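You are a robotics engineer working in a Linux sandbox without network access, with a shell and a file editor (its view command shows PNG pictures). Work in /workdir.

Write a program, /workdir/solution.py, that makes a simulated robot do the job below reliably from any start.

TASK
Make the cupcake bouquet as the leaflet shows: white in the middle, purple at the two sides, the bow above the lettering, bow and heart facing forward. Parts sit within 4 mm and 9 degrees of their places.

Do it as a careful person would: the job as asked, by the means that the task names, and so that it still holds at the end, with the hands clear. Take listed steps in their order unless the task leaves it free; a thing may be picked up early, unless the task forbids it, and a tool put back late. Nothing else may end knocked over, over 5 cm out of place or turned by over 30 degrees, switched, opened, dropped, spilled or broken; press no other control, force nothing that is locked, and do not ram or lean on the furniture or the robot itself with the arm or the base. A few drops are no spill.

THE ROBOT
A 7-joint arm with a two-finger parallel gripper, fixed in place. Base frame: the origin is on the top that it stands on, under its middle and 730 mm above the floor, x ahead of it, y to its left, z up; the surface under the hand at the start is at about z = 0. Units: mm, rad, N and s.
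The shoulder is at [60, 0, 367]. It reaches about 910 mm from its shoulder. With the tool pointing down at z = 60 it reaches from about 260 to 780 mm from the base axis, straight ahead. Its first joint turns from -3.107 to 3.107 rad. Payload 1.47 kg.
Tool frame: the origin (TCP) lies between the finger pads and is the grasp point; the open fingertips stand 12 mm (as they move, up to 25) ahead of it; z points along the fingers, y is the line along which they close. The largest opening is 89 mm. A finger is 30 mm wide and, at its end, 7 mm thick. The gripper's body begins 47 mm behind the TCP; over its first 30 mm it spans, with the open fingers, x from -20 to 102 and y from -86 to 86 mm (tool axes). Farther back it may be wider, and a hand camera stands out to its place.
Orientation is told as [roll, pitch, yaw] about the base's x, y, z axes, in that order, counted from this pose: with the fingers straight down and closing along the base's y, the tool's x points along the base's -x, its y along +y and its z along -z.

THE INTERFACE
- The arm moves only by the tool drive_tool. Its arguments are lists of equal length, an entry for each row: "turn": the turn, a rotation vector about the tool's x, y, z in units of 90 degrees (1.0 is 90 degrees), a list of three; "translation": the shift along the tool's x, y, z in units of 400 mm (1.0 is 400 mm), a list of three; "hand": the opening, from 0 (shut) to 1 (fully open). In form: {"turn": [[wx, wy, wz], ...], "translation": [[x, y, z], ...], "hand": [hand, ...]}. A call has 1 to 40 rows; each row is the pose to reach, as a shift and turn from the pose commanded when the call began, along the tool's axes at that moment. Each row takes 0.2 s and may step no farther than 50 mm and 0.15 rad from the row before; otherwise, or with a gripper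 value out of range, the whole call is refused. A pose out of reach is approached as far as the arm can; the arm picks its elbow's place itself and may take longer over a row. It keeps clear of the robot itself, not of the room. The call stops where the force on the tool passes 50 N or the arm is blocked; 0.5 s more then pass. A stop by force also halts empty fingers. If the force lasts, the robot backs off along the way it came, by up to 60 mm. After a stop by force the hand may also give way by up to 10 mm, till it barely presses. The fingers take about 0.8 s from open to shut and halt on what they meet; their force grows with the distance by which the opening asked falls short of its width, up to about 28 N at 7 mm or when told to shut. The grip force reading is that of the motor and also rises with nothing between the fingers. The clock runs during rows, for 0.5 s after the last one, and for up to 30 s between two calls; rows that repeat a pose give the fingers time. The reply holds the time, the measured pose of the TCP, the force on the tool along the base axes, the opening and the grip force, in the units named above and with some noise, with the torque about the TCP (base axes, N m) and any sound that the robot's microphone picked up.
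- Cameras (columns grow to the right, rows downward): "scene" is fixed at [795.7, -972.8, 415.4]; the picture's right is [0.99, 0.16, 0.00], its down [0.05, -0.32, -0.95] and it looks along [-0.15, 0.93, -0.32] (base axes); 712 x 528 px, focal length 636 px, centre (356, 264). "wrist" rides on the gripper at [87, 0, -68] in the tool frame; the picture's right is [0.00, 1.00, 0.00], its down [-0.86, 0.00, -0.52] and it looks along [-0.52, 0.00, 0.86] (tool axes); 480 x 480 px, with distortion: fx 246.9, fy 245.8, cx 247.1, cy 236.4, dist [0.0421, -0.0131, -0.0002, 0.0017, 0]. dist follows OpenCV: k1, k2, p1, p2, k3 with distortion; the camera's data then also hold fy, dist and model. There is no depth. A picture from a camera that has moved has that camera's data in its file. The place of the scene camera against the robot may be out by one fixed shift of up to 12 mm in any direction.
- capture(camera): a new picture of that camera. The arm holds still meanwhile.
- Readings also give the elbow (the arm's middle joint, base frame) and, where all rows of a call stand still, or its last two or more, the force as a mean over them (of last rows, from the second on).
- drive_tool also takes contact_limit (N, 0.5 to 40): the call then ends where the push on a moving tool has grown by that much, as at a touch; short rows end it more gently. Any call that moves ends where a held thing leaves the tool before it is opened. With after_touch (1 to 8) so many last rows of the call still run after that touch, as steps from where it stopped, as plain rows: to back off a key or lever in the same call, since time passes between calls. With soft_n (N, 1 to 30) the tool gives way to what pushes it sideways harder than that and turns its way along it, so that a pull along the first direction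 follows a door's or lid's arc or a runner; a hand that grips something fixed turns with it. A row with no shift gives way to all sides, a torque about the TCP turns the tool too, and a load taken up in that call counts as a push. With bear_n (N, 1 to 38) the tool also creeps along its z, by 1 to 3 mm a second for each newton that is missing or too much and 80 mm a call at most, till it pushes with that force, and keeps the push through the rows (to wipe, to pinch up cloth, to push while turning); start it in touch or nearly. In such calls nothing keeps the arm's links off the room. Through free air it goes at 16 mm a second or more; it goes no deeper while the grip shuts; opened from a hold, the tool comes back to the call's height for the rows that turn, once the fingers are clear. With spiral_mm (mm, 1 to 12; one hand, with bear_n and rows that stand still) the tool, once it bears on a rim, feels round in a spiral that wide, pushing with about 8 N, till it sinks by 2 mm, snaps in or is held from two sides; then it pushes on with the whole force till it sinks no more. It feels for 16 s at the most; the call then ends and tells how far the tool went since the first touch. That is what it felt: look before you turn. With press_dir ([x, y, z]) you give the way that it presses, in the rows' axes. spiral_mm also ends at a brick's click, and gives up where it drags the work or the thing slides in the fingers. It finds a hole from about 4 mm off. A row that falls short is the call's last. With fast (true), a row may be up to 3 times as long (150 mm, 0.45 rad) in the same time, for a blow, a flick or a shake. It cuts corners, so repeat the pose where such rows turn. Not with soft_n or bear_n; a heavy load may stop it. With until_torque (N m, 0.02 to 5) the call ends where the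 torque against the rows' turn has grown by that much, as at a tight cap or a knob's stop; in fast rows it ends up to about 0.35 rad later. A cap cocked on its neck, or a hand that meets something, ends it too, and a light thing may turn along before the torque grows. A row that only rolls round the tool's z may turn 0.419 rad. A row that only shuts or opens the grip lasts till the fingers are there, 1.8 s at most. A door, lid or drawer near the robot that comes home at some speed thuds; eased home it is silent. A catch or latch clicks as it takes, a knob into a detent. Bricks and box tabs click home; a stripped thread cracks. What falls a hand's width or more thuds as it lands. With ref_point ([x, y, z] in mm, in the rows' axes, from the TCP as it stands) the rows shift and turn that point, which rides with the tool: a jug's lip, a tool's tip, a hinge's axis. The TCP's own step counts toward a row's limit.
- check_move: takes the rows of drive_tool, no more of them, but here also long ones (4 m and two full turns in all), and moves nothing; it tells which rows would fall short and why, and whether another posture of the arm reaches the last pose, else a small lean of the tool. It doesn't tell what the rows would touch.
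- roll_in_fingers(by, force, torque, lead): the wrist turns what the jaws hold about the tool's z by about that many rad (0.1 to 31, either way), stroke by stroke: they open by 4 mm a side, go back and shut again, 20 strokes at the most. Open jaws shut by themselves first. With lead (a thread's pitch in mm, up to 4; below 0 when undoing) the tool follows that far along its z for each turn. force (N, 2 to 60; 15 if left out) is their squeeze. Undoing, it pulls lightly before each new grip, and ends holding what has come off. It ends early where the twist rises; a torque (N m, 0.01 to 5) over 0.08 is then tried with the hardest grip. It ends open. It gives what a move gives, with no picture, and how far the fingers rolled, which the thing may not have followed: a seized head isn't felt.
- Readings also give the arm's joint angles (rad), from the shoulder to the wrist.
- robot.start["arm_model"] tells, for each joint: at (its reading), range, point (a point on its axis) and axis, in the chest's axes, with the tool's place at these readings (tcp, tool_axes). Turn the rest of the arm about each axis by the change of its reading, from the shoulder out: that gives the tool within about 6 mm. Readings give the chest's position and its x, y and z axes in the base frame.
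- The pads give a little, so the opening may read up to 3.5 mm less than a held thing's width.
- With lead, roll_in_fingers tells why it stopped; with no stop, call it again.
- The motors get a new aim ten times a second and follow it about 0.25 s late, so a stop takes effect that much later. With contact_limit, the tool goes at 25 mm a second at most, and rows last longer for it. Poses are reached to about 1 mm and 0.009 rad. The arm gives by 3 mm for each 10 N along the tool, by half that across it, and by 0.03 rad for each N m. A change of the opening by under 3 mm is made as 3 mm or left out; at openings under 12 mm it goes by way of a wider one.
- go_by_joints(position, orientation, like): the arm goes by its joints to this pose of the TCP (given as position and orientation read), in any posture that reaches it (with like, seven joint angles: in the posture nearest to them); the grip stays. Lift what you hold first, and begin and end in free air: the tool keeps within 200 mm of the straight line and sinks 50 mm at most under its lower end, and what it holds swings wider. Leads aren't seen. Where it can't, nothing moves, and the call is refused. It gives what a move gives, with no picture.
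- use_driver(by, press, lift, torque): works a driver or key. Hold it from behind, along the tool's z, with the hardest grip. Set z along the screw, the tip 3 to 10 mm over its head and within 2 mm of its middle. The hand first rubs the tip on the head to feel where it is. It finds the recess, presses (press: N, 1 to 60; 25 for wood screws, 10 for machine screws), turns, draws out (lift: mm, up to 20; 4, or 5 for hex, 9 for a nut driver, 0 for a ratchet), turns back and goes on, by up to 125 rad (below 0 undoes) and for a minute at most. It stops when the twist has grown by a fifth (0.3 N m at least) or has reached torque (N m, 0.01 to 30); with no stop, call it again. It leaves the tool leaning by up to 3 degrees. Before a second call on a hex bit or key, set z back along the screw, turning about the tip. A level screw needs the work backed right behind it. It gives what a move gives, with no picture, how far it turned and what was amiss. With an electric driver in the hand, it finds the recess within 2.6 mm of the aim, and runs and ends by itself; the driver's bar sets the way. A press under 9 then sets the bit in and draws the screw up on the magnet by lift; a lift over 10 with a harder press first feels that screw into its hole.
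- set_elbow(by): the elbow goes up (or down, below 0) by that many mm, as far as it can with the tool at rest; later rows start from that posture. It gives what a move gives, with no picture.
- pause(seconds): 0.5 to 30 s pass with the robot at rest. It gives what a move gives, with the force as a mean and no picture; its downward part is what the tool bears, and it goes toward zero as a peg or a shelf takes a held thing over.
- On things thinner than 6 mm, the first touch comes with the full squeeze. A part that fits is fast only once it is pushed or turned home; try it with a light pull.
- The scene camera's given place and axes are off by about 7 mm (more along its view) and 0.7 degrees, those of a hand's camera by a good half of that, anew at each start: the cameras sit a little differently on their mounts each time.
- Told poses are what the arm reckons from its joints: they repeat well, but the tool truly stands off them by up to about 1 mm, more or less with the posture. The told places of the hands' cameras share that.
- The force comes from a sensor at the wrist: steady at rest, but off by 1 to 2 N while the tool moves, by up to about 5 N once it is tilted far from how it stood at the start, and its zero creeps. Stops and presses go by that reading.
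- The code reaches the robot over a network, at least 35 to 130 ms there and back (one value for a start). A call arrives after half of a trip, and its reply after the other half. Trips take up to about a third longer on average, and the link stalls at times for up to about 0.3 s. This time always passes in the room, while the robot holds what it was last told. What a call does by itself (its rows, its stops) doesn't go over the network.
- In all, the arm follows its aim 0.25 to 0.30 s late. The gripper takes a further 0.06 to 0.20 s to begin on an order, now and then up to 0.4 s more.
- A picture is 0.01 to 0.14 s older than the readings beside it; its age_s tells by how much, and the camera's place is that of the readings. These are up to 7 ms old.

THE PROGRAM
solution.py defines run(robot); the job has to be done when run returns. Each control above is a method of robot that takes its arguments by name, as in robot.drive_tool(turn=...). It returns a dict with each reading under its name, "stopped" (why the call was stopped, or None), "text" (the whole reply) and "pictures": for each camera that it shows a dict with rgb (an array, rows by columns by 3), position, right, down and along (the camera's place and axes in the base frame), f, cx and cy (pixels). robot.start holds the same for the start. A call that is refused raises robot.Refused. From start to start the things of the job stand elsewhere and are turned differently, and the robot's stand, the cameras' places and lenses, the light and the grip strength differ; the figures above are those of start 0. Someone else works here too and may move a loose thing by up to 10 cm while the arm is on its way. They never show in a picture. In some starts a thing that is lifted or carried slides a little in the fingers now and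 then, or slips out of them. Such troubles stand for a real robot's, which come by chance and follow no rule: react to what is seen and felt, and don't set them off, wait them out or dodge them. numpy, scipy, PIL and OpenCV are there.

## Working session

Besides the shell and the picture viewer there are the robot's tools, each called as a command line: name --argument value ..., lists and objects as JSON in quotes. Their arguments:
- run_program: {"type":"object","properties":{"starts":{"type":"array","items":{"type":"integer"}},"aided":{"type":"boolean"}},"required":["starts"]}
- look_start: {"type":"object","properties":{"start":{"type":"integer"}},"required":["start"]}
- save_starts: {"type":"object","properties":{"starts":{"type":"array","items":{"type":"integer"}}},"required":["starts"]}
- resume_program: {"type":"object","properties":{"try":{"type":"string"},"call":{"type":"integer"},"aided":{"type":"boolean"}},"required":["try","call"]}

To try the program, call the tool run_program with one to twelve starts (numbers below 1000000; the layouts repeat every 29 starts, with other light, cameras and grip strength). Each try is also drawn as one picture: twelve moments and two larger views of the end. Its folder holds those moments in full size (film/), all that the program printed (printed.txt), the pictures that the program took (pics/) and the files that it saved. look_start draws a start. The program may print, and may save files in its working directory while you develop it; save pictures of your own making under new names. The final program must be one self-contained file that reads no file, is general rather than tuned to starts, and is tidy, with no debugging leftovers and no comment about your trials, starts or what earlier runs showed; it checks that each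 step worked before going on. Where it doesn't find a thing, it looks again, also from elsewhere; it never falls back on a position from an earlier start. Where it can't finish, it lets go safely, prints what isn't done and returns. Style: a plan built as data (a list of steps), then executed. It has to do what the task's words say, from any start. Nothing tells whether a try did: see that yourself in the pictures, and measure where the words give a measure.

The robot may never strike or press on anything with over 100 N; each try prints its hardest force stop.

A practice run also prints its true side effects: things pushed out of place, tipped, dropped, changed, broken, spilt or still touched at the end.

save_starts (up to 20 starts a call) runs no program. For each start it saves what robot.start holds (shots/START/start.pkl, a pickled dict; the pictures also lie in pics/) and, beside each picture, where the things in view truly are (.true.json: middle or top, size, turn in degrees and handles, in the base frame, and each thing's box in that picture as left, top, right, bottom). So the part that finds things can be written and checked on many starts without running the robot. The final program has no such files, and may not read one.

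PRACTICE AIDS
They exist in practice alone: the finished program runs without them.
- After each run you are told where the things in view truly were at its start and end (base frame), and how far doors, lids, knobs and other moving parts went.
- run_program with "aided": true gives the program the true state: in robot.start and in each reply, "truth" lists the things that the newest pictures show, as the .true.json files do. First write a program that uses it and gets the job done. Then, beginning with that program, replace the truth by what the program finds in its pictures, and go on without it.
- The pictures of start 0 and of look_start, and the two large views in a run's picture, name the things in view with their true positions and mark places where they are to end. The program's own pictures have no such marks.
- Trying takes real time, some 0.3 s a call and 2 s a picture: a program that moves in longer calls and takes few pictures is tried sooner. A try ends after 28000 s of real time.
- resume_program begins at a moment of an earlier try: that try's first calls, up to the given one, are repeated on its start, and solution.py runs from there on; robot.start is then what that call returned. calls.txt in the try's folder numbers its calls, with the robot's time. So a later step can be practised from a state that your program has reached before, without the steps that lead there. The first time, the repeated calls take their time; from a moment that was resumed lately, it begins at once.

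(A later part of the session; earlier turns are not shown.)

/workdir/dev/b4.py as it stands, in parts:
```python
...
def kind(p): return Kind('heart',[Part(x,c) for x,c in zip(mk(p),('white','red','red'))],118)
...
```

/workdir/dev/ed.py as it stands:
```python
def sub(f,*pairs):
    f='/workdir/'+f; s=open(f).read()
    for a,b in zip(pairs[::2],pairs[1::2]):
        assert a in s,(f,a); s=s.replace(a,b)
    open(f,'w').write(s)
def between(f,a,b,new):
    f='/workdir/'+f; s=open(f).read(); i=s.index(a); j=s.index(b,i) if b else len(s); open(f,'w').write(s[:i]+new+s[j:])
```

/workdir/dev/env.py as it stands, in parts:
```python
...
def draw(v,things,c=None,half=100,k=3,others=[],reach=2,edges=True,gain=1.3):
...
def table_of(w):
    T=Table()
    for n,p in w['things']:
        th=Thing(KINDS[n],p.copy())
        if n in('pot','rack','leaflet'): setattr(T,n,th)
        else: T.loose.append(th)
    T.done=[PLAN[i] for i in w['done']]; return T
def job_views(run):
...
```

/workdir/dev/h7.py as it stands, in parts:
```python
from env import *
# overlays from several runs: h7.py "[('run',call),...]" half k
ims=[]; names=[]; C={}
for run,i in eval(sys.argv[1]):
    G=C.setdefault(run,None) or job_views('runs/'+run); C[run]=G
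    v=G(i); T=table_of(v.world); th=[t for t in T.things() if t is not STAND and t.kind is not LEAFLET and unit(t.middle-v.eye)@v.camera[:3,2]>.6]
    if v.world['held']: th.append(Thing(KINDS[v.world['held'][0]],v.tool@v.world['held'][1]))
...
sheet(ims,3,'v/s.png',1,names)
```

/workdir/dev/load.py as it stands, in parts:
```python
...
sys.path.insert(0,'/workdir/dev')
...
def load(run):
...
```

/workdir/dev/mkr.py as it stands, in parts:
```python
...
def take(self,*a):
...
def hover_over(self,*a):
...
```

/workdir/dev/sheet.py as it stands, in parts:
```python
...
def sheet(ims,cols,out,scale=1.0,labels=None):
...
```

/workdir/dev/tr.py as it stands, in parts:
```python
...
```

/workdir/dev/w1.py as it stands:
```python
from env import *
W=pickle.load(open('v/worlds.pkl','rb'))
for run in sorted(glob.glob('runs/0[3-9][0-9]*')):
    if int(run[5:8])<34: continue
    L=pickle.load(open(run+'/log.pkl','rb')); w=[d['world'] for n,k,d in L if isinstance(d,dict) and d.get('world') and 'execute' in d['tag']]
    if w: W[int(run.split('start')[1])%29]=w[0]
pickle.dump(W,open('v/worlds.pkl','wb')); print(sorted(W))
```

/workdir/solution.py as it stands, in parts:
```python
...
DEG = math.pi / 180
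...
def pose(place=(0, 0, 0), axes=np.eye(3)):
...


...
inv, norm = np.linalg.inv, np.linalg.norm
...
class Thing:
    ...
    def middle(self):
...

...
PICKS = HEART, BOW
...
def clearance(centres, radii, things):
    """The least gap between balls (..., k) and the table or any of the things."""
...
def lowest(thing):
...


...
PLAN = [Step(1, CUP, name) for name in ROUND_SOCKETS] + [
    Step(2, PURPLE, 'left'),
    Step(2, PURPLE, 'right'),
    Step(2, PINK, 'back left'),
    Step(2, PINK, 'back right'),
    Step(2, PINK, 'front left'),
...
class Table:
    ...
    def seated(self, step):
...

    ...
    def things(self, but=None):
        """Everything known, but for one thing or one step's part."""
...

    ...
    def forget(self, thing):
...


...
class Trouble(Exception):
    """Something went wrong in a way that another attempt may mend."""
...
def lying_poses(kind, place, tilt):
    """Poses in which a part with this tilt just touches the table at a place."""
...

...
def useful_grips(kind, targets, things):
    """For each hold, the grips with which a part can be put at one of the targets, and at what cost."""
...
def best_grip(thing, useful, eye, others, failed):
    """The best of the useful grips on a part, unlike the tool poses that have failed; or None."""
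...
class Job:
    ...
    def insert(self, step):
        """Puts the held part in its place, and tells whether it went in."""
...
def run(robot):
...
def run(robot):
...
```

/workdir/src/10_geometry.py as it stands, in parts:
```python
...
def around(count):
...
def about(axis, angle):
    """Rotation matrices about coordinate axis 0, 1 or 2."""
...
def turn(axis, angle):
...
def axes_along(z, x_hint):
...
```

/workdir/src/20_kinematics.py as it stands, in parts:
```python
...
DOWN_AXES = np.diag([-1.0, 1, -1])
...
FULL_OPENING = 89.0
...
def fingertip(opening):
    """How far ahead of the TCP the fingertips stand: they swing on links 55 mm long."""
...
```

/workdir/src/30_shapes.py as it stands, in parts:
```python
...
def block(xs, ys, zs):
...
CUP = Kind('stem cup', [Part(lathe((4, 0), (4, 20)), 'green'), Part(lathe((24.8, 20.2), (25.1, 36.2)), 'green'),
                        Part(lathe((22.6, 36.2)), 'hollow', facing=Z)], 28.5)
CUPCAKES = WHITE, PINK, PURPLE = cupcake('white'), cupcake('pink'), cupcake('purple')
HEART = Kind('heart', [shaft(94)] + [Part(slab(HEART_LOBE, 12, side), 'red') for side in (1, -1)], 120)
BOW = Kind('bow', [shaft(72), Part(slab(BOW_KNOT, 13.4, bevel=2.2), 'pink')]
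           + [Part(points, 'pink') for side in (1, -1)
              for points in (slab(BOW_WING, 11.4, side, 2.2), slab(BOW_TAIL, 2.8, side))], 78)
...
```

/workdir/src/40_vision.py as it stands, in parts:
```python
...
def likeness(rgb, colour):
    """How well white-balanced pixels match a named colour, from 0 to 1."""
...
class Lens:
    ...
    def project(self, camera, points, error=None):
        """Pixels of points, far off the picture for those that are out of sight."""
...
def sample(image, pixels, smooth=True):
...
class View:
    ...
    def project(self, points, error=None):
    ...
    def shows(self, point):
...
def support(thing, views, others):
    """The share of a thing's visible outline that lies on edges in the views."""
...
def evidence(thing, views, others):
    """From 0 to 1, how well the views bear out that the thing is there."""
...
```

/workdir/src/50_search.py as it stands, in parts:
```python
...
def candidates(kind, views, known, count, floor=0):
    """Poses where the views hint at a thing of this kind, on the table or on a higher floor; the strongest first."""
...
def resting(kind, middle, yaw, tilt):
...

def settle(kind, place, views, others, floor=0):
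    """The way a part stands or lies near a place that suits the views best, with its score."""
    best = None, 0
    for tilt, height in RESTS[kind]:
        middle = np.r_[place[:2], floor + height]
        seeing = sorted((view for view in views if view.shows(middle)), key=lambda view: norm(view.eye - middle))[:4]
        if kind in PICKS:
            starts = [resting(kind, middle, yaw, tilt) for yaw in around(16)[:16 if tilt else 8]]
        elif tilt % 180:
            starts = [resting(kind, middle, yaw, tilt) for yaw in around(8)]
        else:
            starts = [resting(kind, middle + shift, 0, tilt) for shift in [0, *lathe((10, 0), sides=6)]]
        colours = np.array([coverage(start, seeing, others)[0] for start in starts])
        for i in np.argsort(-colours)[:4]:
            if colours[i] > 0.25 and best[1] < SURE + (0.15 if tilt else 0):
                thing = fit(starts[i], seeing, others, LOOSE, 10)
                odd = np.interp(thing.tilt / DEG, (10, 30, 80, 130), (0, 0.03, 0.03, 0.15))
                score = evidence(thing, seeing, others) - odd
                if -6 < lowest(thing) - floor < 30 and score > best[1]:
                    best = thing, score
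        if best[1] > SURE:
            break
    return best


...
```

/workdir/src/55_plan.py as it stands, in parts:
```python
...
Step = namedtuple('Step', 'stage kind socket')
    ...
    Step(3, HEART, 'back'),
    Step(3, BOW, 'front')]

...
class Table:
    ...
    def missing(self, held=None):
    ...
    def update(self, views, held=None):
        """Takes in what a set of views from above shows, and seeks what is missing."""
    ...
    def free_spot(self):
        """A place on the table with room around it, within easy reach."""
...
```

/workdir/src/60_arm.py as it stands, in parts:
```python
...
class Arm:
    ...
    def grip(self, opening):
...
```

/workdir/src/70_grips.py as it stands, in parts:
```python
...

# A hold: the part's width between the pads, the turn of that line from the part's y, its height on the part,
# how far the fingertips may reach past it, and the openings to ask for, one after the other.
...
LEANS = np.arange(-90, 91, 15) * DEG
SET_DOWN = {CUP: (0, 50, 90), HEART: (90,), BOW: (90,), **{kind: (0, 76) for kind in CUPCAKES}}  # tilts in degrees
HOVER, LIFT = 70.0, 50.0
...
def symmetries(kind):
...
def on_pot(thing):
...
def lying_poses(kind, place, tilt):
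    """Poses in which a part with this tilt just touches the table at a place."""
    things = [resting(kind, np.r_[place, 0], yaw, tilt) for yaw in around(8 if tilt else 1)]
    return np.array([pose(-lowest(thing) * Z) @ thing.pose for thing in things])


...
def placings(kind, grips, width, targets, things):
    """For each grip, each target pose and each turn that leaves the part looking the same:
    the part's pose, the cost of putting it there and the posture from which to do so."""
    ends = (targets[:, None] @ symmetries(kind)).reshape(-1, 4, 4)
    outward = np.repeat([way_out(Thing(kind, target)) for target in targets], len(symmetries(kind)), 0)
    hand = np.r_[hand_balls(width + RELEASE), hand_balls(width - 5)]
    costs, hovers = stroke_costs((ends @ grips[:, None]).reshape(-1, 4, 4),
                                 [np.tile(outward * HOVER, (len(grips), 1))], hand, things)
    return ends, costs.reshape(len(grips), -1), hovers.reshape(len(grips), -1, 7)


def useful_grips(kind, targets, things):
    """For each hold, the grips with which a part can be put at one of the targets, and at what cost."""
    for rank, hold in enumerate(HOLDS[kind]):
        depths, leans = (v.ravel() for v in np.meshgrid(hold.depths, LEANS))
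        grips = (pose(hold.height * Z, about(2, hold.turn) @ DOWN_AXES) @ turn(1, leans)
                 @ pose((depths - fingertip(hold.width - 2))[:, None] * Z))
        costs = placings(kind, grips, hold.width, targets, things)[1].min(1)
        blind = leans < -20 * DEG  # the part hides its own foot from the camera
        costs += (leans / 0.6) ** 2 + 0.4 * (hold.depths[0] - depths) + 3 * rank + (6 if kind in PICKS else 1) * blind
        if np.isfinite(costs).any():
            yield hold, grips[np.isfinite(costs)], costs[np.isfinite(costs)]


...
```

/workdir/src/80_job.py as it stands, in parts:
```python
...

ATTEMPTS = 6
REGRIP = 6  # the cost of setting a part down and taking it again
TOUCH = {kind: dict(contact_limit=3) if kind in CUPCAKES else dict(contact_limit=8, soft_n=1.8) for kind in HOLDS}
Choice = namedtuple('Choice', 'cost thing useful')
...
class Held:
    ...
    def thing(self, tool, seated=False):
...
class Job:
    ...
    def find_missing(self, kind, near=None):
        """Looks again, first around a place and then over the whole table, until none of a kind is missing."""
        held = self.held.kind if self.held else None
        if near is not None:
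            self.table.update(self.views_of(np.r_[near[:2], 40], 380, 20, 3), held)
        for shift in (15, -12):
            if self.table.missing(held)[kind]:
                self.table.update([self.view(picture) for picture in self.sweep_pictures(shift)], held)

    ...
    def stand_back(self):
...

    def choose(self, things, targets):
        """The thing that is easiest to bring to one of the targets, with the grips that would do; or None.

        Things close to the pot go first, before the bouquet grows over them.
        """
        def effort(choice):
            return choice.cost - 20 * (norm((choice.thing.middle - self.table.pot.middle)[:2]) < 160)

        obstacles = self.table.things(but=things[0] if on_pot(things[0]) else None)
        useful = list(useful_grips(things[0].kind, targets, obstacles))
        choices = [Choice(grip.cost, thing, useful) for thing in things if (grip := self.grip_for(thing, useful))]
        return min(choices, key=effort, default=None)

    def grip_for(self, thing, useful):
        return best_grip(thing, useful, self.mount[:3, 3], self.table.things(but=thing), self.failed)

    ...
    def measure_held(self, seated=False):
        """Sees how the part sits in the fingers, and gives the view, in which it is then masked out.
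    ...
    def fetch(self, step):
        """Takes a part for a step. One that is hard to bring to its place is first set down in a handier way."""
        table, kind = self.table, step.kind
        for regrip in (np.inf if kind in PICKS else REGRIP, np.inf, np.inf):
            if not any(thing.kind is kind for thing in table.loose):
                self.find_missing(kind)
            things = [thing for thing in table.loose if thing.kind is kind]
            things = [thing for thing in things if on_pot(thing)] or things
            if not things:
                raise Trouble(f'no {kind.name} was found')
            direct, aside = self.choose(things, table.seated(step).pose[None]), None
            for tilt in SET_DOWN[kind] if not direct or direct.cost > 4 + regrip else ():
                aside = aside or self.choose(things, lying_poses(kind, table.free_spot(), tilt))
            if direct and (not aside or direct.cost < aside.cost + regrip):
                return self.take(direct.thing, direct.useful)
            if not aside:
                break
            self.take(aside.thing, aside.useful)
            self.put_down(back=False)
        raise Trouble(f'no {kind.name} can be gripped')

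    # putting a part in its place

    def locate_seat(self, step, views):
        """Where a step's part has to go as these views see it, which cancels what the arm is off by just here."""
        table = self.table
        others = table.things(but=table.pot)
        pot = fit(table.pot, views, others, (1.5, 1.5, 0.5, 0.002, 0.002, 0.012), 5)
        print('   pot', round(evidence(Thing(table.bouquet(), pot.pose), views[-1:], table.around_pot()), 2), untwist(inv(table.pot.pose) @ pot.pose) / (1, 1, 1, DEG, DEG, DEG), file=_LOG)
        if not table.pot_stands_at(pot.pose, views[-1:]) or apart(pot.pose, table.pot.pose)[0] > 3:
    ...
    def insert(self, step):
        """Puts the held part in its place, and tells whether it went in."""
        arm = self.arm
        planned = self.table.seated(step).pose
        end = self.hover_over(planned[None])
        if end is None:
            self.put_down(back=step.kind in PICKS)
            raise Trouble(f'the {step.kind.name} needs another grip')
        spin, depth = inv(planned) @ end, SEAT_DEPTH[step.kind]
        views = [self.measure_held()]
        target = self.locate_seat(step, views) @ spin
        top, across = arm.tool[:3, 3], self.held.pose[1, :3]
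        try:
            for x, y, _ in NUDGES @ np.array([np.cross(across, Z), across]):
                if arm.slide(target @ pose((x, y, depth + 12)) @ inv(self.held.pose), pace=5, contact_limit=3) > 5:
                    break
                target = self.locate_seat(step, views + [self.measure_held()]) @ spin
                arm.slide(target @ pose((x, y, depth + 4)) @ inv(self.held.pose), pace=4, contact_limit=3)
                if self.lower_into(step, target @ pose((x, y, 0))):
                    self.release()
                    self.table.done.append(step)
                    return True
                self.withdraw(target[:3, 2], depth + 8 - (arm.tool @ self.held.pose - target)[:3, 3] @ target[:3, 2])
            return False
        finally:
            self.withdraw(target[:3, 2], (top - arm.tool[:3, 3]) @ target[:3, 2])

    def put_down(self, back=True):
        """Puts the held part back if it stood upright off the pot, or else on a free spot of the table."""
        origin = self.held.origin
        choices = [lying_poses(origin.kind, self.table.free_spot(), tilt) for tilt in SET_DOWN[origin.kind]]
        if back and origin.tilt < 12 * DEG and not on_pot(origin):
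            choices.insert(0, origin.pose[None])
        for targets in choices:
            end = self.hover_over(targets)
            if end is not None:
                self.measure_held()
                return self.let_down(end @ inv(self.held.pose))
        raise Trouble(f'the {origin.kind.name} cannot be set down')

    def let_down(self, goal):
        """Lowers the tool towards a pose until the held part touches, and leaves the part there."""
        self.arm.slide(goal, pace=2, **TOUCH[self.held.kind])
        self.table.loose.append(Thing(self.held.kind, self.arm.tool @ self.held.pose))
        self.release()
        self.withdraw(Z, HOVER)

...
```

```bash
cd /workdir && python3 dev/tr.py 039_start6 pick 800 200 400 12 27;  python3 dev/tr.py 039_start6 bow 800 200 400 199 212; python3 dev/h7.py "[('039_start6',i) for i in (20,22,24,206,208,210)]" 240 1
```

```text
12 pause /take/close_on/await_steady_grip 497.9 [804 198 135] 12.0 21.9 [([755, 149, 55], 0)]
13 pause /take/close_on/await_steady_grip 499.1 [804 198 135] 12.0 21.6 "
14 drive_t t/fetch/take/take/withdraw/slide 500.8 [804 198 185] 12.0 21.6 "
15 capture mpt/fetch/take/take/measure_held 0    "
16 drive_t e/attempt/fetch/take/_drop/slide 501.6 [809 201 185] 12.0 21.8 "
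17 drive_t te/attempt/fetch/take/_drop/grip 503.1 [810 201 185] 79.6 0.1 [([757, 149, 55], 2)]
18 drive_t e/attempt/fetch/take/_drop/slide 504.1 [809 201 224] 79.6 0.1 "
19 drive_t te/attempt/fetch/take/_drop/grip 505.9 [809 201 225] 0.0 17.8 "
20 capture pt/fetch/take/_drop/measure_held 0    "
21 go_by_j ews_of/go/travel/<genexpr>/swing 507.7 [812 206 322] 0.0 17.8 "
22 capture te/recover/find_missing/views_of 0    "
23 go_by_j ews_of/go/travel/<genexpr>/swing 510.4 [753 235 313] 0.0 18.1 "
24 capture te/recover/find_missing/views_of 0    "
25 go_by_j ews_of/go/travel/<genexpr>/swing 514.9 [778 149 313] 0.0 17.7 "
26 capture te/recover/find_missing/views_of 0    "
27 go_by_j d_back/go/travel/<genexpr>/swing 520.3 [471  86 440] 0.0 18.3 "
199 pause /take/close_on/await_steady_grip 739.4 [750 142  92] 14.0 21.4 [([757, 149, 55], 2)]
200 drive_t t/fetch/take/take/withdraw/slide 741.2 [749 142 142] 14.0 22.2 [([756, 149, 105], 2)]
201 capture mpt/fetch/take/take/measure_held 0    "
202 drive_t e/attempt/fetch/take/_drop/slide 742.9 [744 148 142] 14.0 22.0 [([751, 154, 104], 2)]
203 drive_t te/attempt/fetch/take/_drop/grip 744.5 [744 147 142] 80.3 0.1 [([767, 125, 12], 90)]
204 drive_t e/attempt/fetch/take/_drop/slide 745.7 [744 147 182] 80.3 0.0 "
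205 drive_t te/attempt/fetch/take/_drop/grip 747.3 [744 147 182] 0.0 16.5 "
206 capture pt/fetch/take/_drop/measure_held 0    "
207 go_by_j ews_of/go/travel/<genexpr>/swing 749.7 [735 178 211] 0.0 16.2 "
208 go_by_j ews_of/go/travel/<genexpr>/swing 751.1 [729 186 238] 0.0 16.1 "
209 go_by_j ews_of/go/travel/<genexpr>/swing 752.6 [735 176 271] 0.0 16.4 "
210 go_by_j ews_of/go/travel/<genexpr>/swing 754.0 [751 156 321] 0.0 16.1 "
211 capture te/recover/find_missing/views_of 0    "
212 go_by_j ews_of/go/travel/<genexpr>/swing 756.8 [693 188 312] 0.0 16.4 "Traceback (most recent call last):
  File "/workdir/dev/h7.py", line 6, in <module>
    v=G(i); T=table_of(v.world); th=[t for t in T.things() if t is not STAND and t.kind is not LEAFLET and unit(t.middle-v.eye)@v.camera[:3,2]>.6]
  File "/workdir/dev/env.py", line 60, in get
    d,op=V[i]; v=View(d['pictures']['wrist'],lens,op); v.tag=d.get('tag',''); v.truth=d.get('truth',[]); v.pic=d['pictures']['wrist']; v.op=op; v.world=d.get('world'); return v
         ~^^^
KeyError: 208
```

View /workdir/v/s.png

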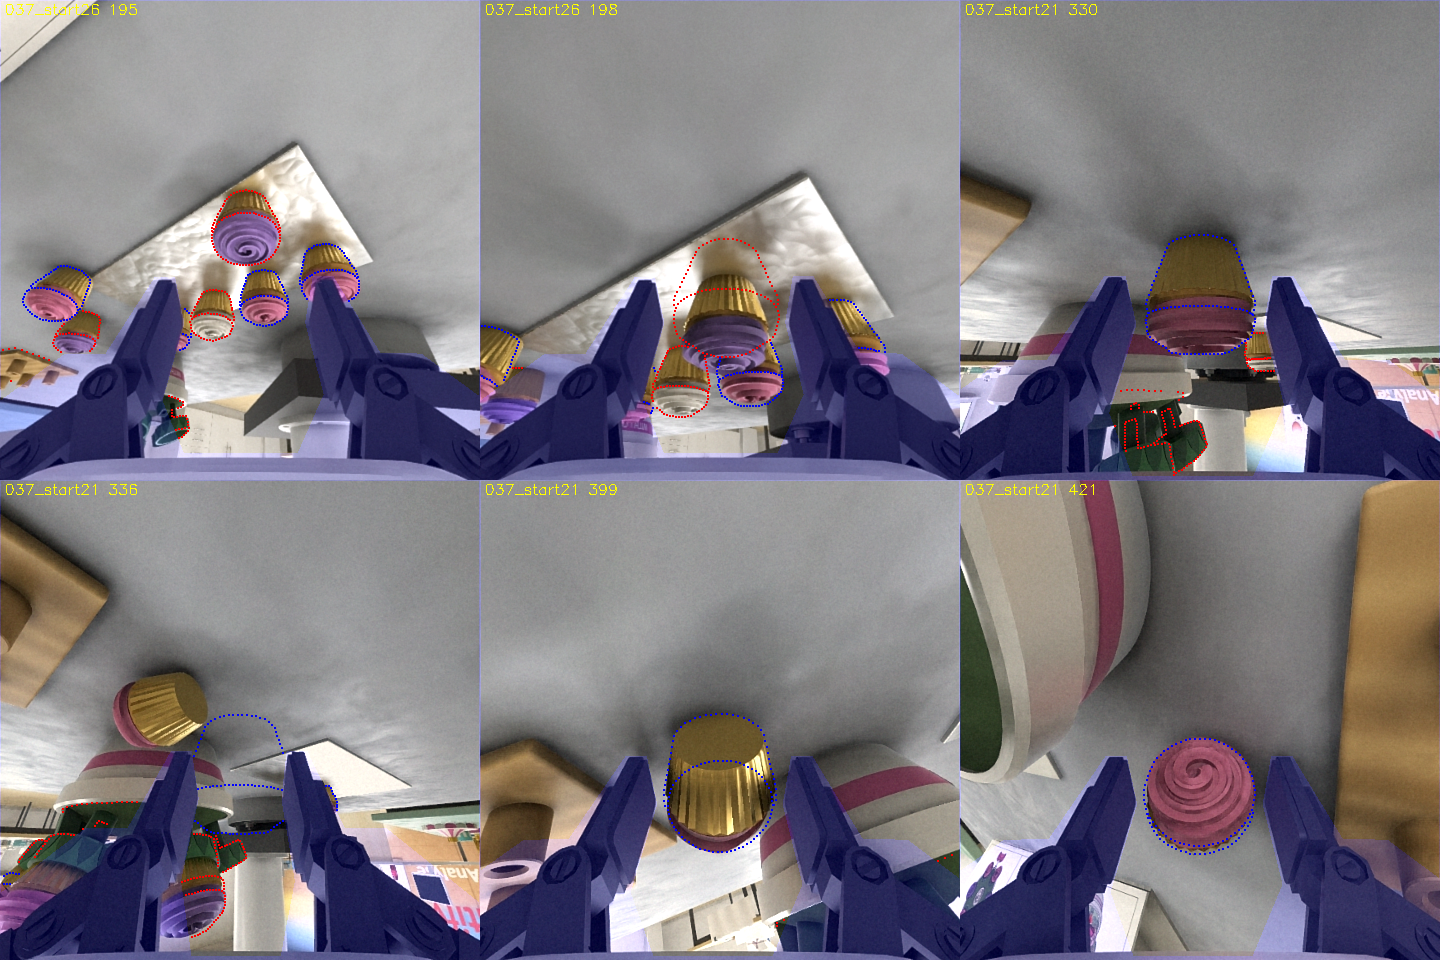

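```bash
cd /workdir && python3 dev/h7.py "[('039_start6',i) for i in (20,22,24,206,211,213)]" 240 1
```

```text
(no output)
```

View /workdir/v/s.png

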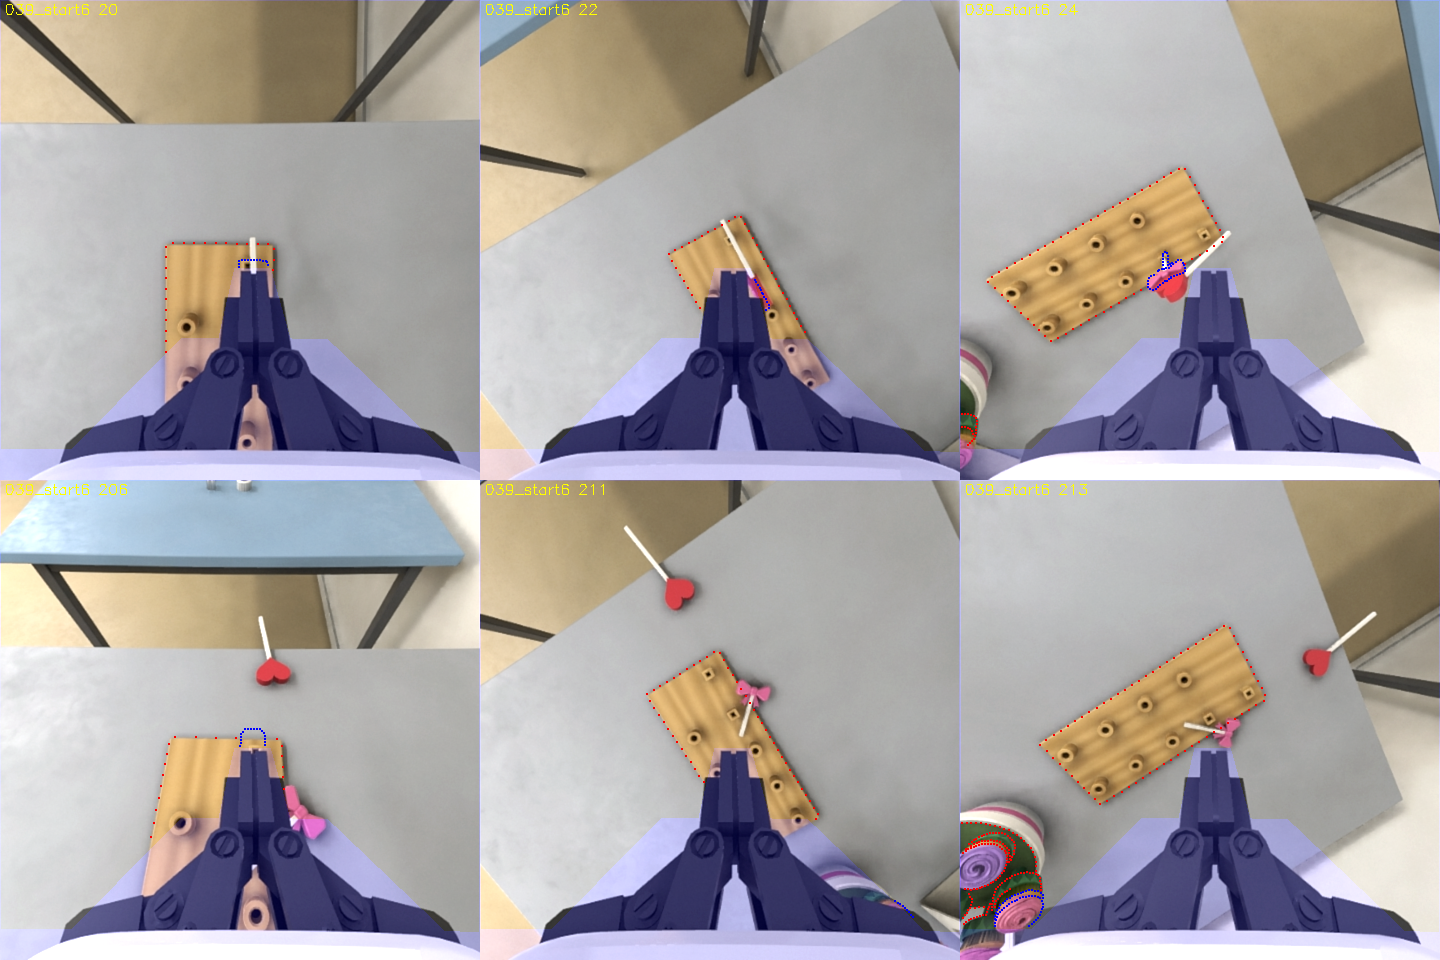

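```bash
cd /workdir && python3 - <<'E'
import sys; sys.path.insert(0,'dev')
from ed import *
sub('dev/w1.py',"if int(run[5:8])<34: continue","if int(run[5:8])<34 or not os.path.exists(run+'/log.pkl') or '_DROPS' in open(run+'/solution.py').read(): continue")
E
python3 dev/w1.py; cat > dev/w7.py <<'E'
from env import *
from multiprocessing import Pool
W=pickle.load(open('v/worlds.pkl','rb')); eye=np.array([87,0,-68.])
def work(s):
    out=[]; rng=np.random.default_rng(s)
    for n in (14,15):
        T=table_of(W[s]); T.done=PLAN[:n]; step=PLAN[n]; T.loose=[t for t in T.loose if t.kind in PICKS[n-14:]]
        U=list(useful_grips(step.kind,T.seated(step).pose[None],T.things()))
        e=[sorted({round(math.asin(np.clip(-g[2,0],-1,1))/DEG) for g in gs}) for h,gs,c in U if h.turn]
        p=[t for t in T.loose if t.kind is step.kind][0]; T.forget(p); r=''
        for k in range(10):
            a=rng.uniform(0,6.3); pl=p.middle[:2]+rng.uniform(70,130)*np.array([math.cos(a),math.sin(a)])
            t=Thing(step.kind,lying_poses(step.kind,pl,90)[rng.integers(8)])
            if clearance(t.middle[None,None]+Z*3,0,[T.rack])[0]<8: t.pose[2,3]+=8
            g=best_grip(t,U,eye,T.things(),[]); r+='+' if g else '-'
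        out.append(f'{e[0][0] if e else None}..{e[0][-1] if e else None} {r} d{norm(p.middle[:2]):.0f}')
    return s,out
with Pool(2) as p:
    for r in p.map(work,sorted(W)): print(*r)
E
python3 dev/w7.py
```

```text
[0, 1, 2, 3, 4, 5, 6, 7, 8, 9, 10, 11, 12, 13, 14, 15, 16, 17, 18, 19, 20, 21, 22, 23, 24, 25, 26, 27, 28]
0 ['-90..45 -+---+++-- d357', '-75..60 ---+-+-+++ d357']
1 ['-90..90 +-+-+-+--- d774', '-75..60 ---++---+- d708']
2 ['-90..90 ---------- d916', '-75..45 -------+-- d840']
3 ['-90..75 ---------- d836', '-75..45 +----+---- d768']
4 ['-75..75 +--++---+- d729', '-75..45 -+-+++++++ d655']
5 ['-90..75 --+------- d826', '-75..60 ---+------ d755']
6 ['-90..60 ---------+ d835', '-75..45 -+-------- d771']
7 ['-90..90 ---+------ d835', '-75..45 +++--+---+ d766']
8 ['-90..60 --+----++- d700', '-75..45 -++-+--+-- d646']
9 ['-90..90 ---------- d828', '-75..45 --+---+--- d758']
10 ['-90..75 ---+------ d921', '-75..60 ++------+- d849']
11 ['-90..60 ---------+ d849', '-75..45 +++----+-- d787']
12 ['-90..60 ---------- d816', '-75..45 -+++------ d749']
13 ['-90..90 -+---+---- d825', '-75..45 --+---++-- d754']
14 ['-90..75 --++-----+ d837', '-75..45 ---------- d793']
15 ['-60..60 +--------- d747', '-75..45 --+++--++- d680']
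16 ['-90..60 ---------+ d780', '-75..45 ++++---++- d710']
17 ['-90..90 -++-+++-++ d447', '-75..45 -------++- d438']
18 ['-90..60 +--+------ d864', '-75..60 ++--+--+-- d796']
19 ['-90..75 ---------- d816', '-75..60 ----++---- d749']
20 ['-90..60 ---------- d907', '-75..60 ---------- d838']
21 ['-75..75 --------+- d859', '-75..45 -+-+------ d788']
22 ['-90..90 +----++-++ d750', '-75..60 -+---++-+- d682']
23 ['-90..60 ---++-+--- d816', '-75..45 ---------- d749']
24 ['-90..75 -++++---+- d781', '-75..45 -+--+----- d719']
25 ['-90..60 --++--++-+ d406', '-75..60 +++++++--+ d394']
26 ['-90..90 ---------- d877', '-75..30 -++---+--- d803']
27 ['-90..90 +++++-+-++ d472', '-75..60 +--+-++-+- d449']
28 ['-90..90 +--------- d770', '-75..60 --+----+-- d710']
```

```bash
cd /workdir && python3 - <<'E'
import sys; sys.path.insert(0,'dev')
from ed import *
sub('src/50_search.py','''def settle(kind''','''def fallen(kind, place, views):
    """Guesses at a pick that lies or leans near a place: its head shows by its colour, its stick as a bright line."""
    def shown(images, blur, points):
        return sum(np.sqrt(sample(cv2.GaussianBlur(image * view.free, (0, 0), blur), view.project(points)))
                   for image, view in zip(images, views))

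    colours = [likeness(view.rgb, kind.parts[1].colour) for view in views]
    lines = [cv2.morphologyEx(view.rgb.min(2), cv2.MORPH_TOPHAT, np.ones((13, 13))) for view in views]
    spots = place + block(range(-40, 41, 4), range(-40, 41, 4), range(0, 130, 4))
    head = spots[shown(colours, 8, spots).argmax()]
    axes = (about(2, around(120))[:, None] @ about(0, np.arange(20, 130, 3) * DEG) @ Z).reshape(-1, 3)
    sticks = head - axes[:, None] * np.linspace(28, kind.middle[2], 12)[:, None]
    flat = pose(head, axes_along(axes[shown(lines, 1.5, sticks).sum(1).argmax()], Z))
    return [Thing(kind, flat @ turn(2, roll) @ pose(-kind.middle)) for roll in around(12)[:6]]


def settle(kind''','''        if kind in PICKS:
            starts = [resting(kind, middle, yaw, tilt) for yaw in around(16)[:16 if tilt else 8]]
''','''        if not seeing:
            continue
        if kind in PICKS:
            starts = fallen(kind, middle, seeing) if tilt else [resting(kind, middle, yaw, 0) for yaw in around(16)[:8]]
''')
sub('src/55_plan.py',"Step(3, BOW, 'front')","Step(4, BOW, 'front')")
sub('src/80_job.py','''        held = self.held.kind if self.held else None
        if near is not None:
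''','''        held = self.held.kind if self.held else None
        if not held and self.arm.opening < 50:
            self.stand_back()
            self.arm.grip(FULL_OPENING)  # shut fingers hide the middle of the picture
        if near is not None:
''')
E
cat > dev/f2.py <<'E'
from env import *
# f2.py RUN "[calls]" : offline update from these views
G=job_views('runs/'+sys.argv[1]); ims=[]
for calls in eval(sys.argv[2]):
    V=[G(i) for i in calls if i in G.all]; T=table_of(V[-1].world); T.ground=[0]; t0=time.time(); T.update(V)
    print(round(time.time()-t0,1),[(t.kind.name,t.middle.round(),round(t.tilt/DEG),round(evidence(t,V,T.things(but=t)),2),round(support(t,V,T.things(but=t)),2)) for t in T.loose],[k.name for k in T.missing()])
    for k in T.missing():
        for at in candidates(k,V,T.things(),2):
            t,s=settle(k,at[:3,3],V,T.things()); print('  ',k.name,at[:3,3],t and (t.middle.round(),round(t.tilt/DEG),round(support(t,V,T.things()),2)),round(s,2))
            if t and s>.1: T.loose.append(t)
    for t in T.loose:
        if t.tilt>.2: ims+=[draw(v,[t],half=80,k=2,others=T.things(but=t),gain=1) for v in [v for v in V if v.shows(t.middle)][:3]]
sheet(ims[:12],4,'v/s.png',1,['']*len(ims))
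E
python3 dev/f2.py 039_start6 "[range(22,27),range(211,219)]"
```

```text
3.6 [] ['heart', 'bow']
   heart [765. 155.   0.] (array([764., 152., 131.]), 7, np.float64(0.19)) 0.1
   heart [755. 175.   0.] None 0
   heart [780.  95.   0.] None 0
   bow [745. 135.   0.] None 0
   bow [770. 170.   0.] None 0
   bow [750.  95.   0.] None 0
   bow [780. 135.   0.] None 0
3.2 [('heart', array([920., 274.,   3.]), 90, np.float64(0.87), np.float64(0.88)), ('bow', array([799., 125.,  10.]), 90, np.float64(0.76), np.float64(0.8))] []
```

View /workdir/v/s.png

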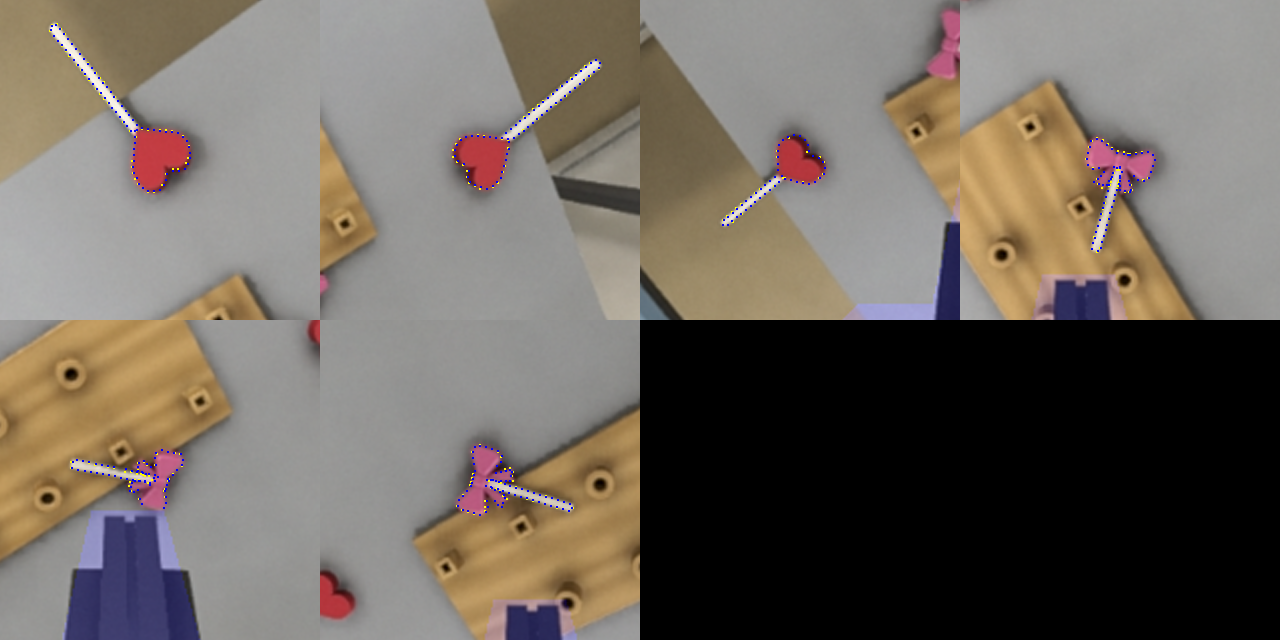

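```bash
cd /workdir && python3 - <<'E'
import sys; sys.path.insert(0,'dev')
from ed import *
between('src/70_grips.py','# A hold:','SET_DOWN','''# A hold: the part's width between the pads, the turn of that line from the part's y, its height on the part, where it
# may meet the pads (off their middle, behind their ends; the best first), and the openings to ask for in turn.
Hold = namedtuple('Hold', 'width turn height spots squeeze')
EDGEWISE = (0, 10), (0, 4), (-11, 4), (11, 4)
HOLDS = {CUP: [Hold(50, 0, 28.2, [(0, 6)], (52, 42))],
         HEART: [Hold(12, 0, 117, [(0, 13), (0, 6)], (15, 0)), Hold(50, math.pi / 2, 122, EDGEWISE, (53, 42))],
         BOW: [Hold(14, 0, 78, [(0, 12), (0, 6)], (17, 0)), Hold(55, math.pi / 2, 78, EDGEWISE, (58, 47))],
         **{kind: [Hold(48, 0, 29, [(0, 12), (0, 8)], (52, 43.3))] for kind in CUPCAKES}}
''')
sub('src/70_grips.py','''    for rank, hold in enumerate(HOLDS[kind]):
        depths, leans = (v.ravel() for v in np.meshgrid(hold.depths, LEANS))
        grips = (pose(hold.height * Z, about(2, hold.turn) @ DOWN_AXES) @ turn(1, leans)
                 @ pose((depths - fingertip(hold.width - 2))[:, None] * Z))
''','''    for rank, hold in enumerate(HOLDS[kind]):
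        most = 135 if hold.turn else 90
        sides, depths, leans = np.array([(*spot, lean * DEG) for spot in hold.spots for lean in range(-most, most + 1, 15)]).T
        grips = (pose(hold.height * Z, about(2, hold.turn) @ DOWN_AXES) @ turn(1, leans)
                 @ pose(np.outer(sides, X) + np.outer(depths - fingertip(hold.width - 2), Z)))
''','''        costs += (leans / 0.6) ** 2 + 0.4 * (hold.depths[0] - depths) + 3 * rank + (6 if kind in PICKS else 1) * blind
''','''        costs += (leans / 0.6) ** 2 + (6 if kind in PICKS else 1) * blind
        costs += 0.4 * (depths[0] - depths) + 0.5 * np.abs(sides) + 3 * rank
''')
sub('dev/w7.py',"g=best_grip(t,U,eye,T.things(),[]); r+='+' if g else '-'","g=best_grip(t,U,eye,T.things(),[]); r+='+' if g else 'a' if best_grip(t,A,eye,T.things(),[]) else '-'",
"T.forget(p); r=''","T.forget(p); r=''; T.ground=[b[:2,3] for a,b in W[s]['things'][3:]]; LP=lying_poses(step.kind,T.free_spot(),90); A=list(useful_grips(step.kind,LP,T.things())); r+=''.join('y' if best_grip(Thing(step.kind,x),U,eye,T.things(),[]) else 'n' for x in LP)+' '")
E
python3 dev/w7.py
```

```text
0 ['-90..60 yyyyyyyy -+--++++-- d357', '-75..60 yyyynyyy -a-+++a+++ d357']
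1 ['-90..90 yyyyyyyy +-+-++++-- d774', '-75..60 yyyyyyyy ---++a+a+- d708']
2 ['-90..90 yyyyyyyy ------+++- d916', '-75..60 yyyyyyyy -a--a--+aa d840']
3 ['-90..75 yyyyyyyy ---+------ d836', '-75..60 nynyyyyy +-a-a+--a- d768']
4 ['-75..75 nnnyyynn ++-++--++- d729', '-75..60 nnnnynnn a+-+++++++ d655']
5 ['-90..75 yyyyyyyy -++------- d826', '-75..60 nyyyyyyn --a+-a+-+- d755']
6 ['-90..60 yyyyyyyy --+-----++ d835', '-75..60 yyyyyyyy -+aa-aa-aa d771']
7 ['-90..90 yyyyyyyy ---+-+---- d835', '-75..60 nyynnynn +++--+-a-+ d766']
8 ['-90..60 yyyyyyyy +++----++- d700', '-75..60 yyyyyyyy a++a+-a+-- d646']
9 ['-90..90 yyyyyyyy ----+-+-+- d828', '-75..60 yyynyyny --+--a+aa- d758']
10 ['-90..75 yyyyyyny ---+------ d921', '-75..60 yynyynny +++-aa-a+- d849']
11 ['-90..60 yyyyyyyy ---------+ d849', '-75..60 yyyyyyyy +++--a-+-- d787']
12 ['-90..75 yyyyyyyy ------++++ d816', '-75..60 yyyyyyyy -+++-a-aaa d749']
13 ['-90..90 yyyyyyyy -+---++--- d825', '-75..60 nyyyyyyy --+--a++-- d754']
14 ['-90..75 yyyyyyyy --++-+---+ d837', '-75..60 yyyyyyyy -aa-aaaaaa d793']
15 ['-60..60 yyyyyynn +-------+- d747', '-75..60 yyyyynyy -a+++a-++- d680']
16 ['-90..90 yyyyyyyy -+-+-+-+-+ d780', '-75..60 yyynnnnn ++++---++- d710']
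17 ['-90..90 yyyyyyyy +++-++++++ d447', '-75..60 nnnyyyyy -a-a--+++- d438']
18 ['-90..60 nyyyyyyy +--++----- d864', '-75..60 yyyyyyyy ++a-+--+aa d796']
19 ['-90..75 yyyyyyyy ---------- d816', '-75..60 yyyyyyyy a-aa++-a-- d749']
20 ['-90..60 yyyyyyyy ---------- d907', '-75..60 nyyyyyyy +-aaaaa+-- d838']
21 ['-75..75 yyyyyyyy --------+- d859', '-75..60 yyynnnny a+a+-aa-a- d788']
22 ['-90..90 yyyyyyyy +--+-++-++ d750', '-75..60 yyyyyyyy -++--++-+a d682']
23 ['-90..75 yyyyyyyy ---++++--- d816', '-75..60 nnnnnnnn aa-aa-aaaa d749']
24 ['-90..75 nyyyyyyy -++++---+- d781', '-75..60 nnyyyyyy -+aa+-aaaa d719']
25 ['-90..60 yyyyyyyy -+++-+++++ d406', '-75..60 yyyyyyyy +++++++--+ d394']
26 ['-90..90 yyyyyyyy ---------- d877', '-75..60 yyyyynyy a++-a++--- d803']
27 ['-90..90 yyyyyyyy +++++++-++ d472', '-75..60 nyyyyyyn ++++-++-+a d449']
28 ['-90..90 yyyyyyyy +--------+ d770', '-75..60 nyyyyyyy -a+-aa-+++ d710']
```

```bash
cd /workdir && python3 - <<'E'
import sys; sys.path.insert(0,'dev')
from ed import *
between('src/80_job.py','    def choose','    def grip_for','''    def choose(self, things, targets):
        """The thing that is easiest to bring to one of the target poses, with the grips that would do.

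        Things close to the pot go first, before the bouquet grows over them.
        """
        def effort(choice):
            return choice.cost - 20 * (norm((choice.thing.middle - self.table.pot.middle)[:2]) < 160)

        obstacles = self.table.things(but=things[0] if on_pot(things[0]) else None)
        useful = list(useful_grips(things[0].kind, targets, obstacles))
        choices = [Choice(grip.cost, thing, useful) for thing in things if (grip := self.grip_for(thing, useful))]
        return min(choices, key=effort, default=Choice(np.inf, None, useful))

''')
between('src/80_job.py','            direct, aside = self.choose','    # putting a part','''            direct = self.choose(things, [table.seated(step).pose])
            if direct.cost > regrip + 4 and self.set_aside(things, direct.useful, direct.cost - regrip):
                continue
            if not direct.thing:
                break
            return self.take(direct.thing, direct.useful)
        raise Trouble(f'no {kind.name} can be gripped')

    def set_aside(self, things, useful, budget):
        """Puts one of the things where a useful grip can take it, if that is worth it, and tells whether it did."""
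        kind = things[0].kind
        for tilt in SET_DOWN[kind]:
            rests = lying_poses(kind, self.table.free_spot(), tilt)
            rests = [at for at in rests if self.grip_for(Thing(kind, at), useful)] or rests
            choice = self.choose(things, rests)
            if choice.cost < budget:
                self.take(choice.thing, choice.useful)
                self.put_down(rests)
                return True
        return False

''')
between('src/80_job.py','    def put_down','    def let_down','''    def put_down(self, targets=None):
        """Puts the held part at one of the target poses or back where it stood; failing that, on a free spot."""
        kind, origin = self.held.kind, self.held.origin
        home = [origin.pose] if origin.tilt < 12 * DEG and not on_pot(origin) else []
        spare = [lying_poses(kind, self.table.free_spot(), tilt) for tilt in SET_DOWN[kind]]
        for poses in filter(None, [home if targets is None else targets, *spare]):
            end = self.hover_over(poses)
            if end is not None:
                self.measure_held()
                return self.let_down(end @ inv(self.held.pose))
        raise Trouble(f'the {kind.name} cannot be set down')

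''')
sub('src/80_job.py','for regrip in (np.inf if kind in PICKS else REGRIP, np.inf, np.inf):','for regrip in REGRIPS[1:] if kind in PICKS else REGRIPS:',
'REGRIP = 6  # the cost of setting a part down and taking it again','REGRIPS = 6, 100, 100  # the cost of setting a part down and taking it again, time after time',
'self.put_down(back=step.kind in PICKS)','self.put_down(None if step.kind in PICKS else [])',
'self.hover_over(planned[None])','self.hover_over([planned])')
sub('src/70_grips.py','return np.array([pose(-lowest(thing) * Z) @ thing.pose for thing in things])','return [pose(-lowest(thing) * Z) @ thing.pose for thing in things]',
'ends = (targets[:, None] @ symmetries(kind)).reshape(-1, 4, 4)','ends = np.concatenate([target @ symmetries(kind) for target in targets])')
E
python3 dev/mkr.py 037_start27 14 "{'heart':[('lift',(6,3,0))],'bow':[('lift',(-5,5,0))]}"; sed -i 's/^ATTEMPTS = 6/ATTEMPTS = 4/' solution.py
```

```text
375
```

resume_program --try "037_start27" --call 375 --aided true

```text
start 27: the program ran to its end; ended at 689 s after 130 calls; force stops 0; side effects: none; picture: runs/040_start27/film.png
truly, at the start (base frame, mm): bouquet pot middle [455.0, -124.0, 59.0], turned 148.0 degrees; green stem cup middle [169.0, -4.0, 19.0], turned -71.0 degrees; green stem cup middle [297.0, 215.0, 29.0], turned -58.0 degrees; green stem cup middle [360.0, 254.0, 29.0], turned -58.0 degrees; green stem cup middle [248.0, 44.0, 19.0], turned 40.0 degrees; green stem cup middle [333.0, 4.0, 19.0], turned -37.0 degrees; green stem cup middle [492.0, 142.0, 15.0], turned -157.0 degrees; green stem cup middle [397.0, 195.0, 29.0], turned -58.0 degrees; white rose cupcake middle [595.0, -325.0, 28.0], turned -131.0 degrees; purple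 rose cupcake middle [697.0, -316.0, 28.0], turned -84.0 degrees; pink rose cupcake middle [543.0, -279.0, 28.0], turned -37.0 degrees; pink rose cupcake middle [701.0, -417.0, 28.0], turned 10.0 degrees; purple rose cupcake middle [663.0, -140.0, 24.0], turned 128.0 degrees; pink rose cupcake middle [648.0, -371.0, 28.0], turned 104.0 degrees; pink rose cupcake middle [763.0, -177.0, 24.0], turned 27.0 degrees; pink bow pick middle [323.0, 314.0, 55.0], turned -58.0 degrees
truly, at the end (base frame, mm): bouquet pot middle [455.0, -124.0, 59.0], turned 148.0 degrees; green stem cup middle [453.0, -126.0, 117.0], turned -73.0 degrees; green stem cup middle [511.0, -95.0, 99.0], turned -151.0 degrees; green stem cup middle [451.0, -193.0, 99.0], turned -77.0 degrees; green stem cup middle [455.0, -60.0, 99.0], turned 9.0 degrees; green stem cup middle [396.0, -92.0, 99.0], turned -25.0 degrees; green stem cup middle [510.0, -161.0, 99.0], turned -167.0 degrees; green stem cup middle [395.0, -158.0, 99.0], turned -88.0 degrees; white rose cupcake middle [453.0, -127.0, 145.0], turned -135.0 degrees; purple rose cupcake middle [384.0, -85.0, 124.0], turned 51.0 degrees; pink rose cupcake middle [451.0, -206.0, 124.0], turned -46.0 degrees; pink rose cupcake middle [455.0, -47.0, 124.0], turned 103.0 degrees; purple rose cupcake middle [521.0, -168.0, 124.0], turned 116.0 degrees; pink rose cupcake middle [383.0, -165.0, 124.0], turned 117.0 degrees; pink rose cupcake middle [523.0, -88.0, 124.0], turned 60.0 degrees; pink bow pick middle [504.0, -44.0, 112.0], turned -32.0 degrees
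```

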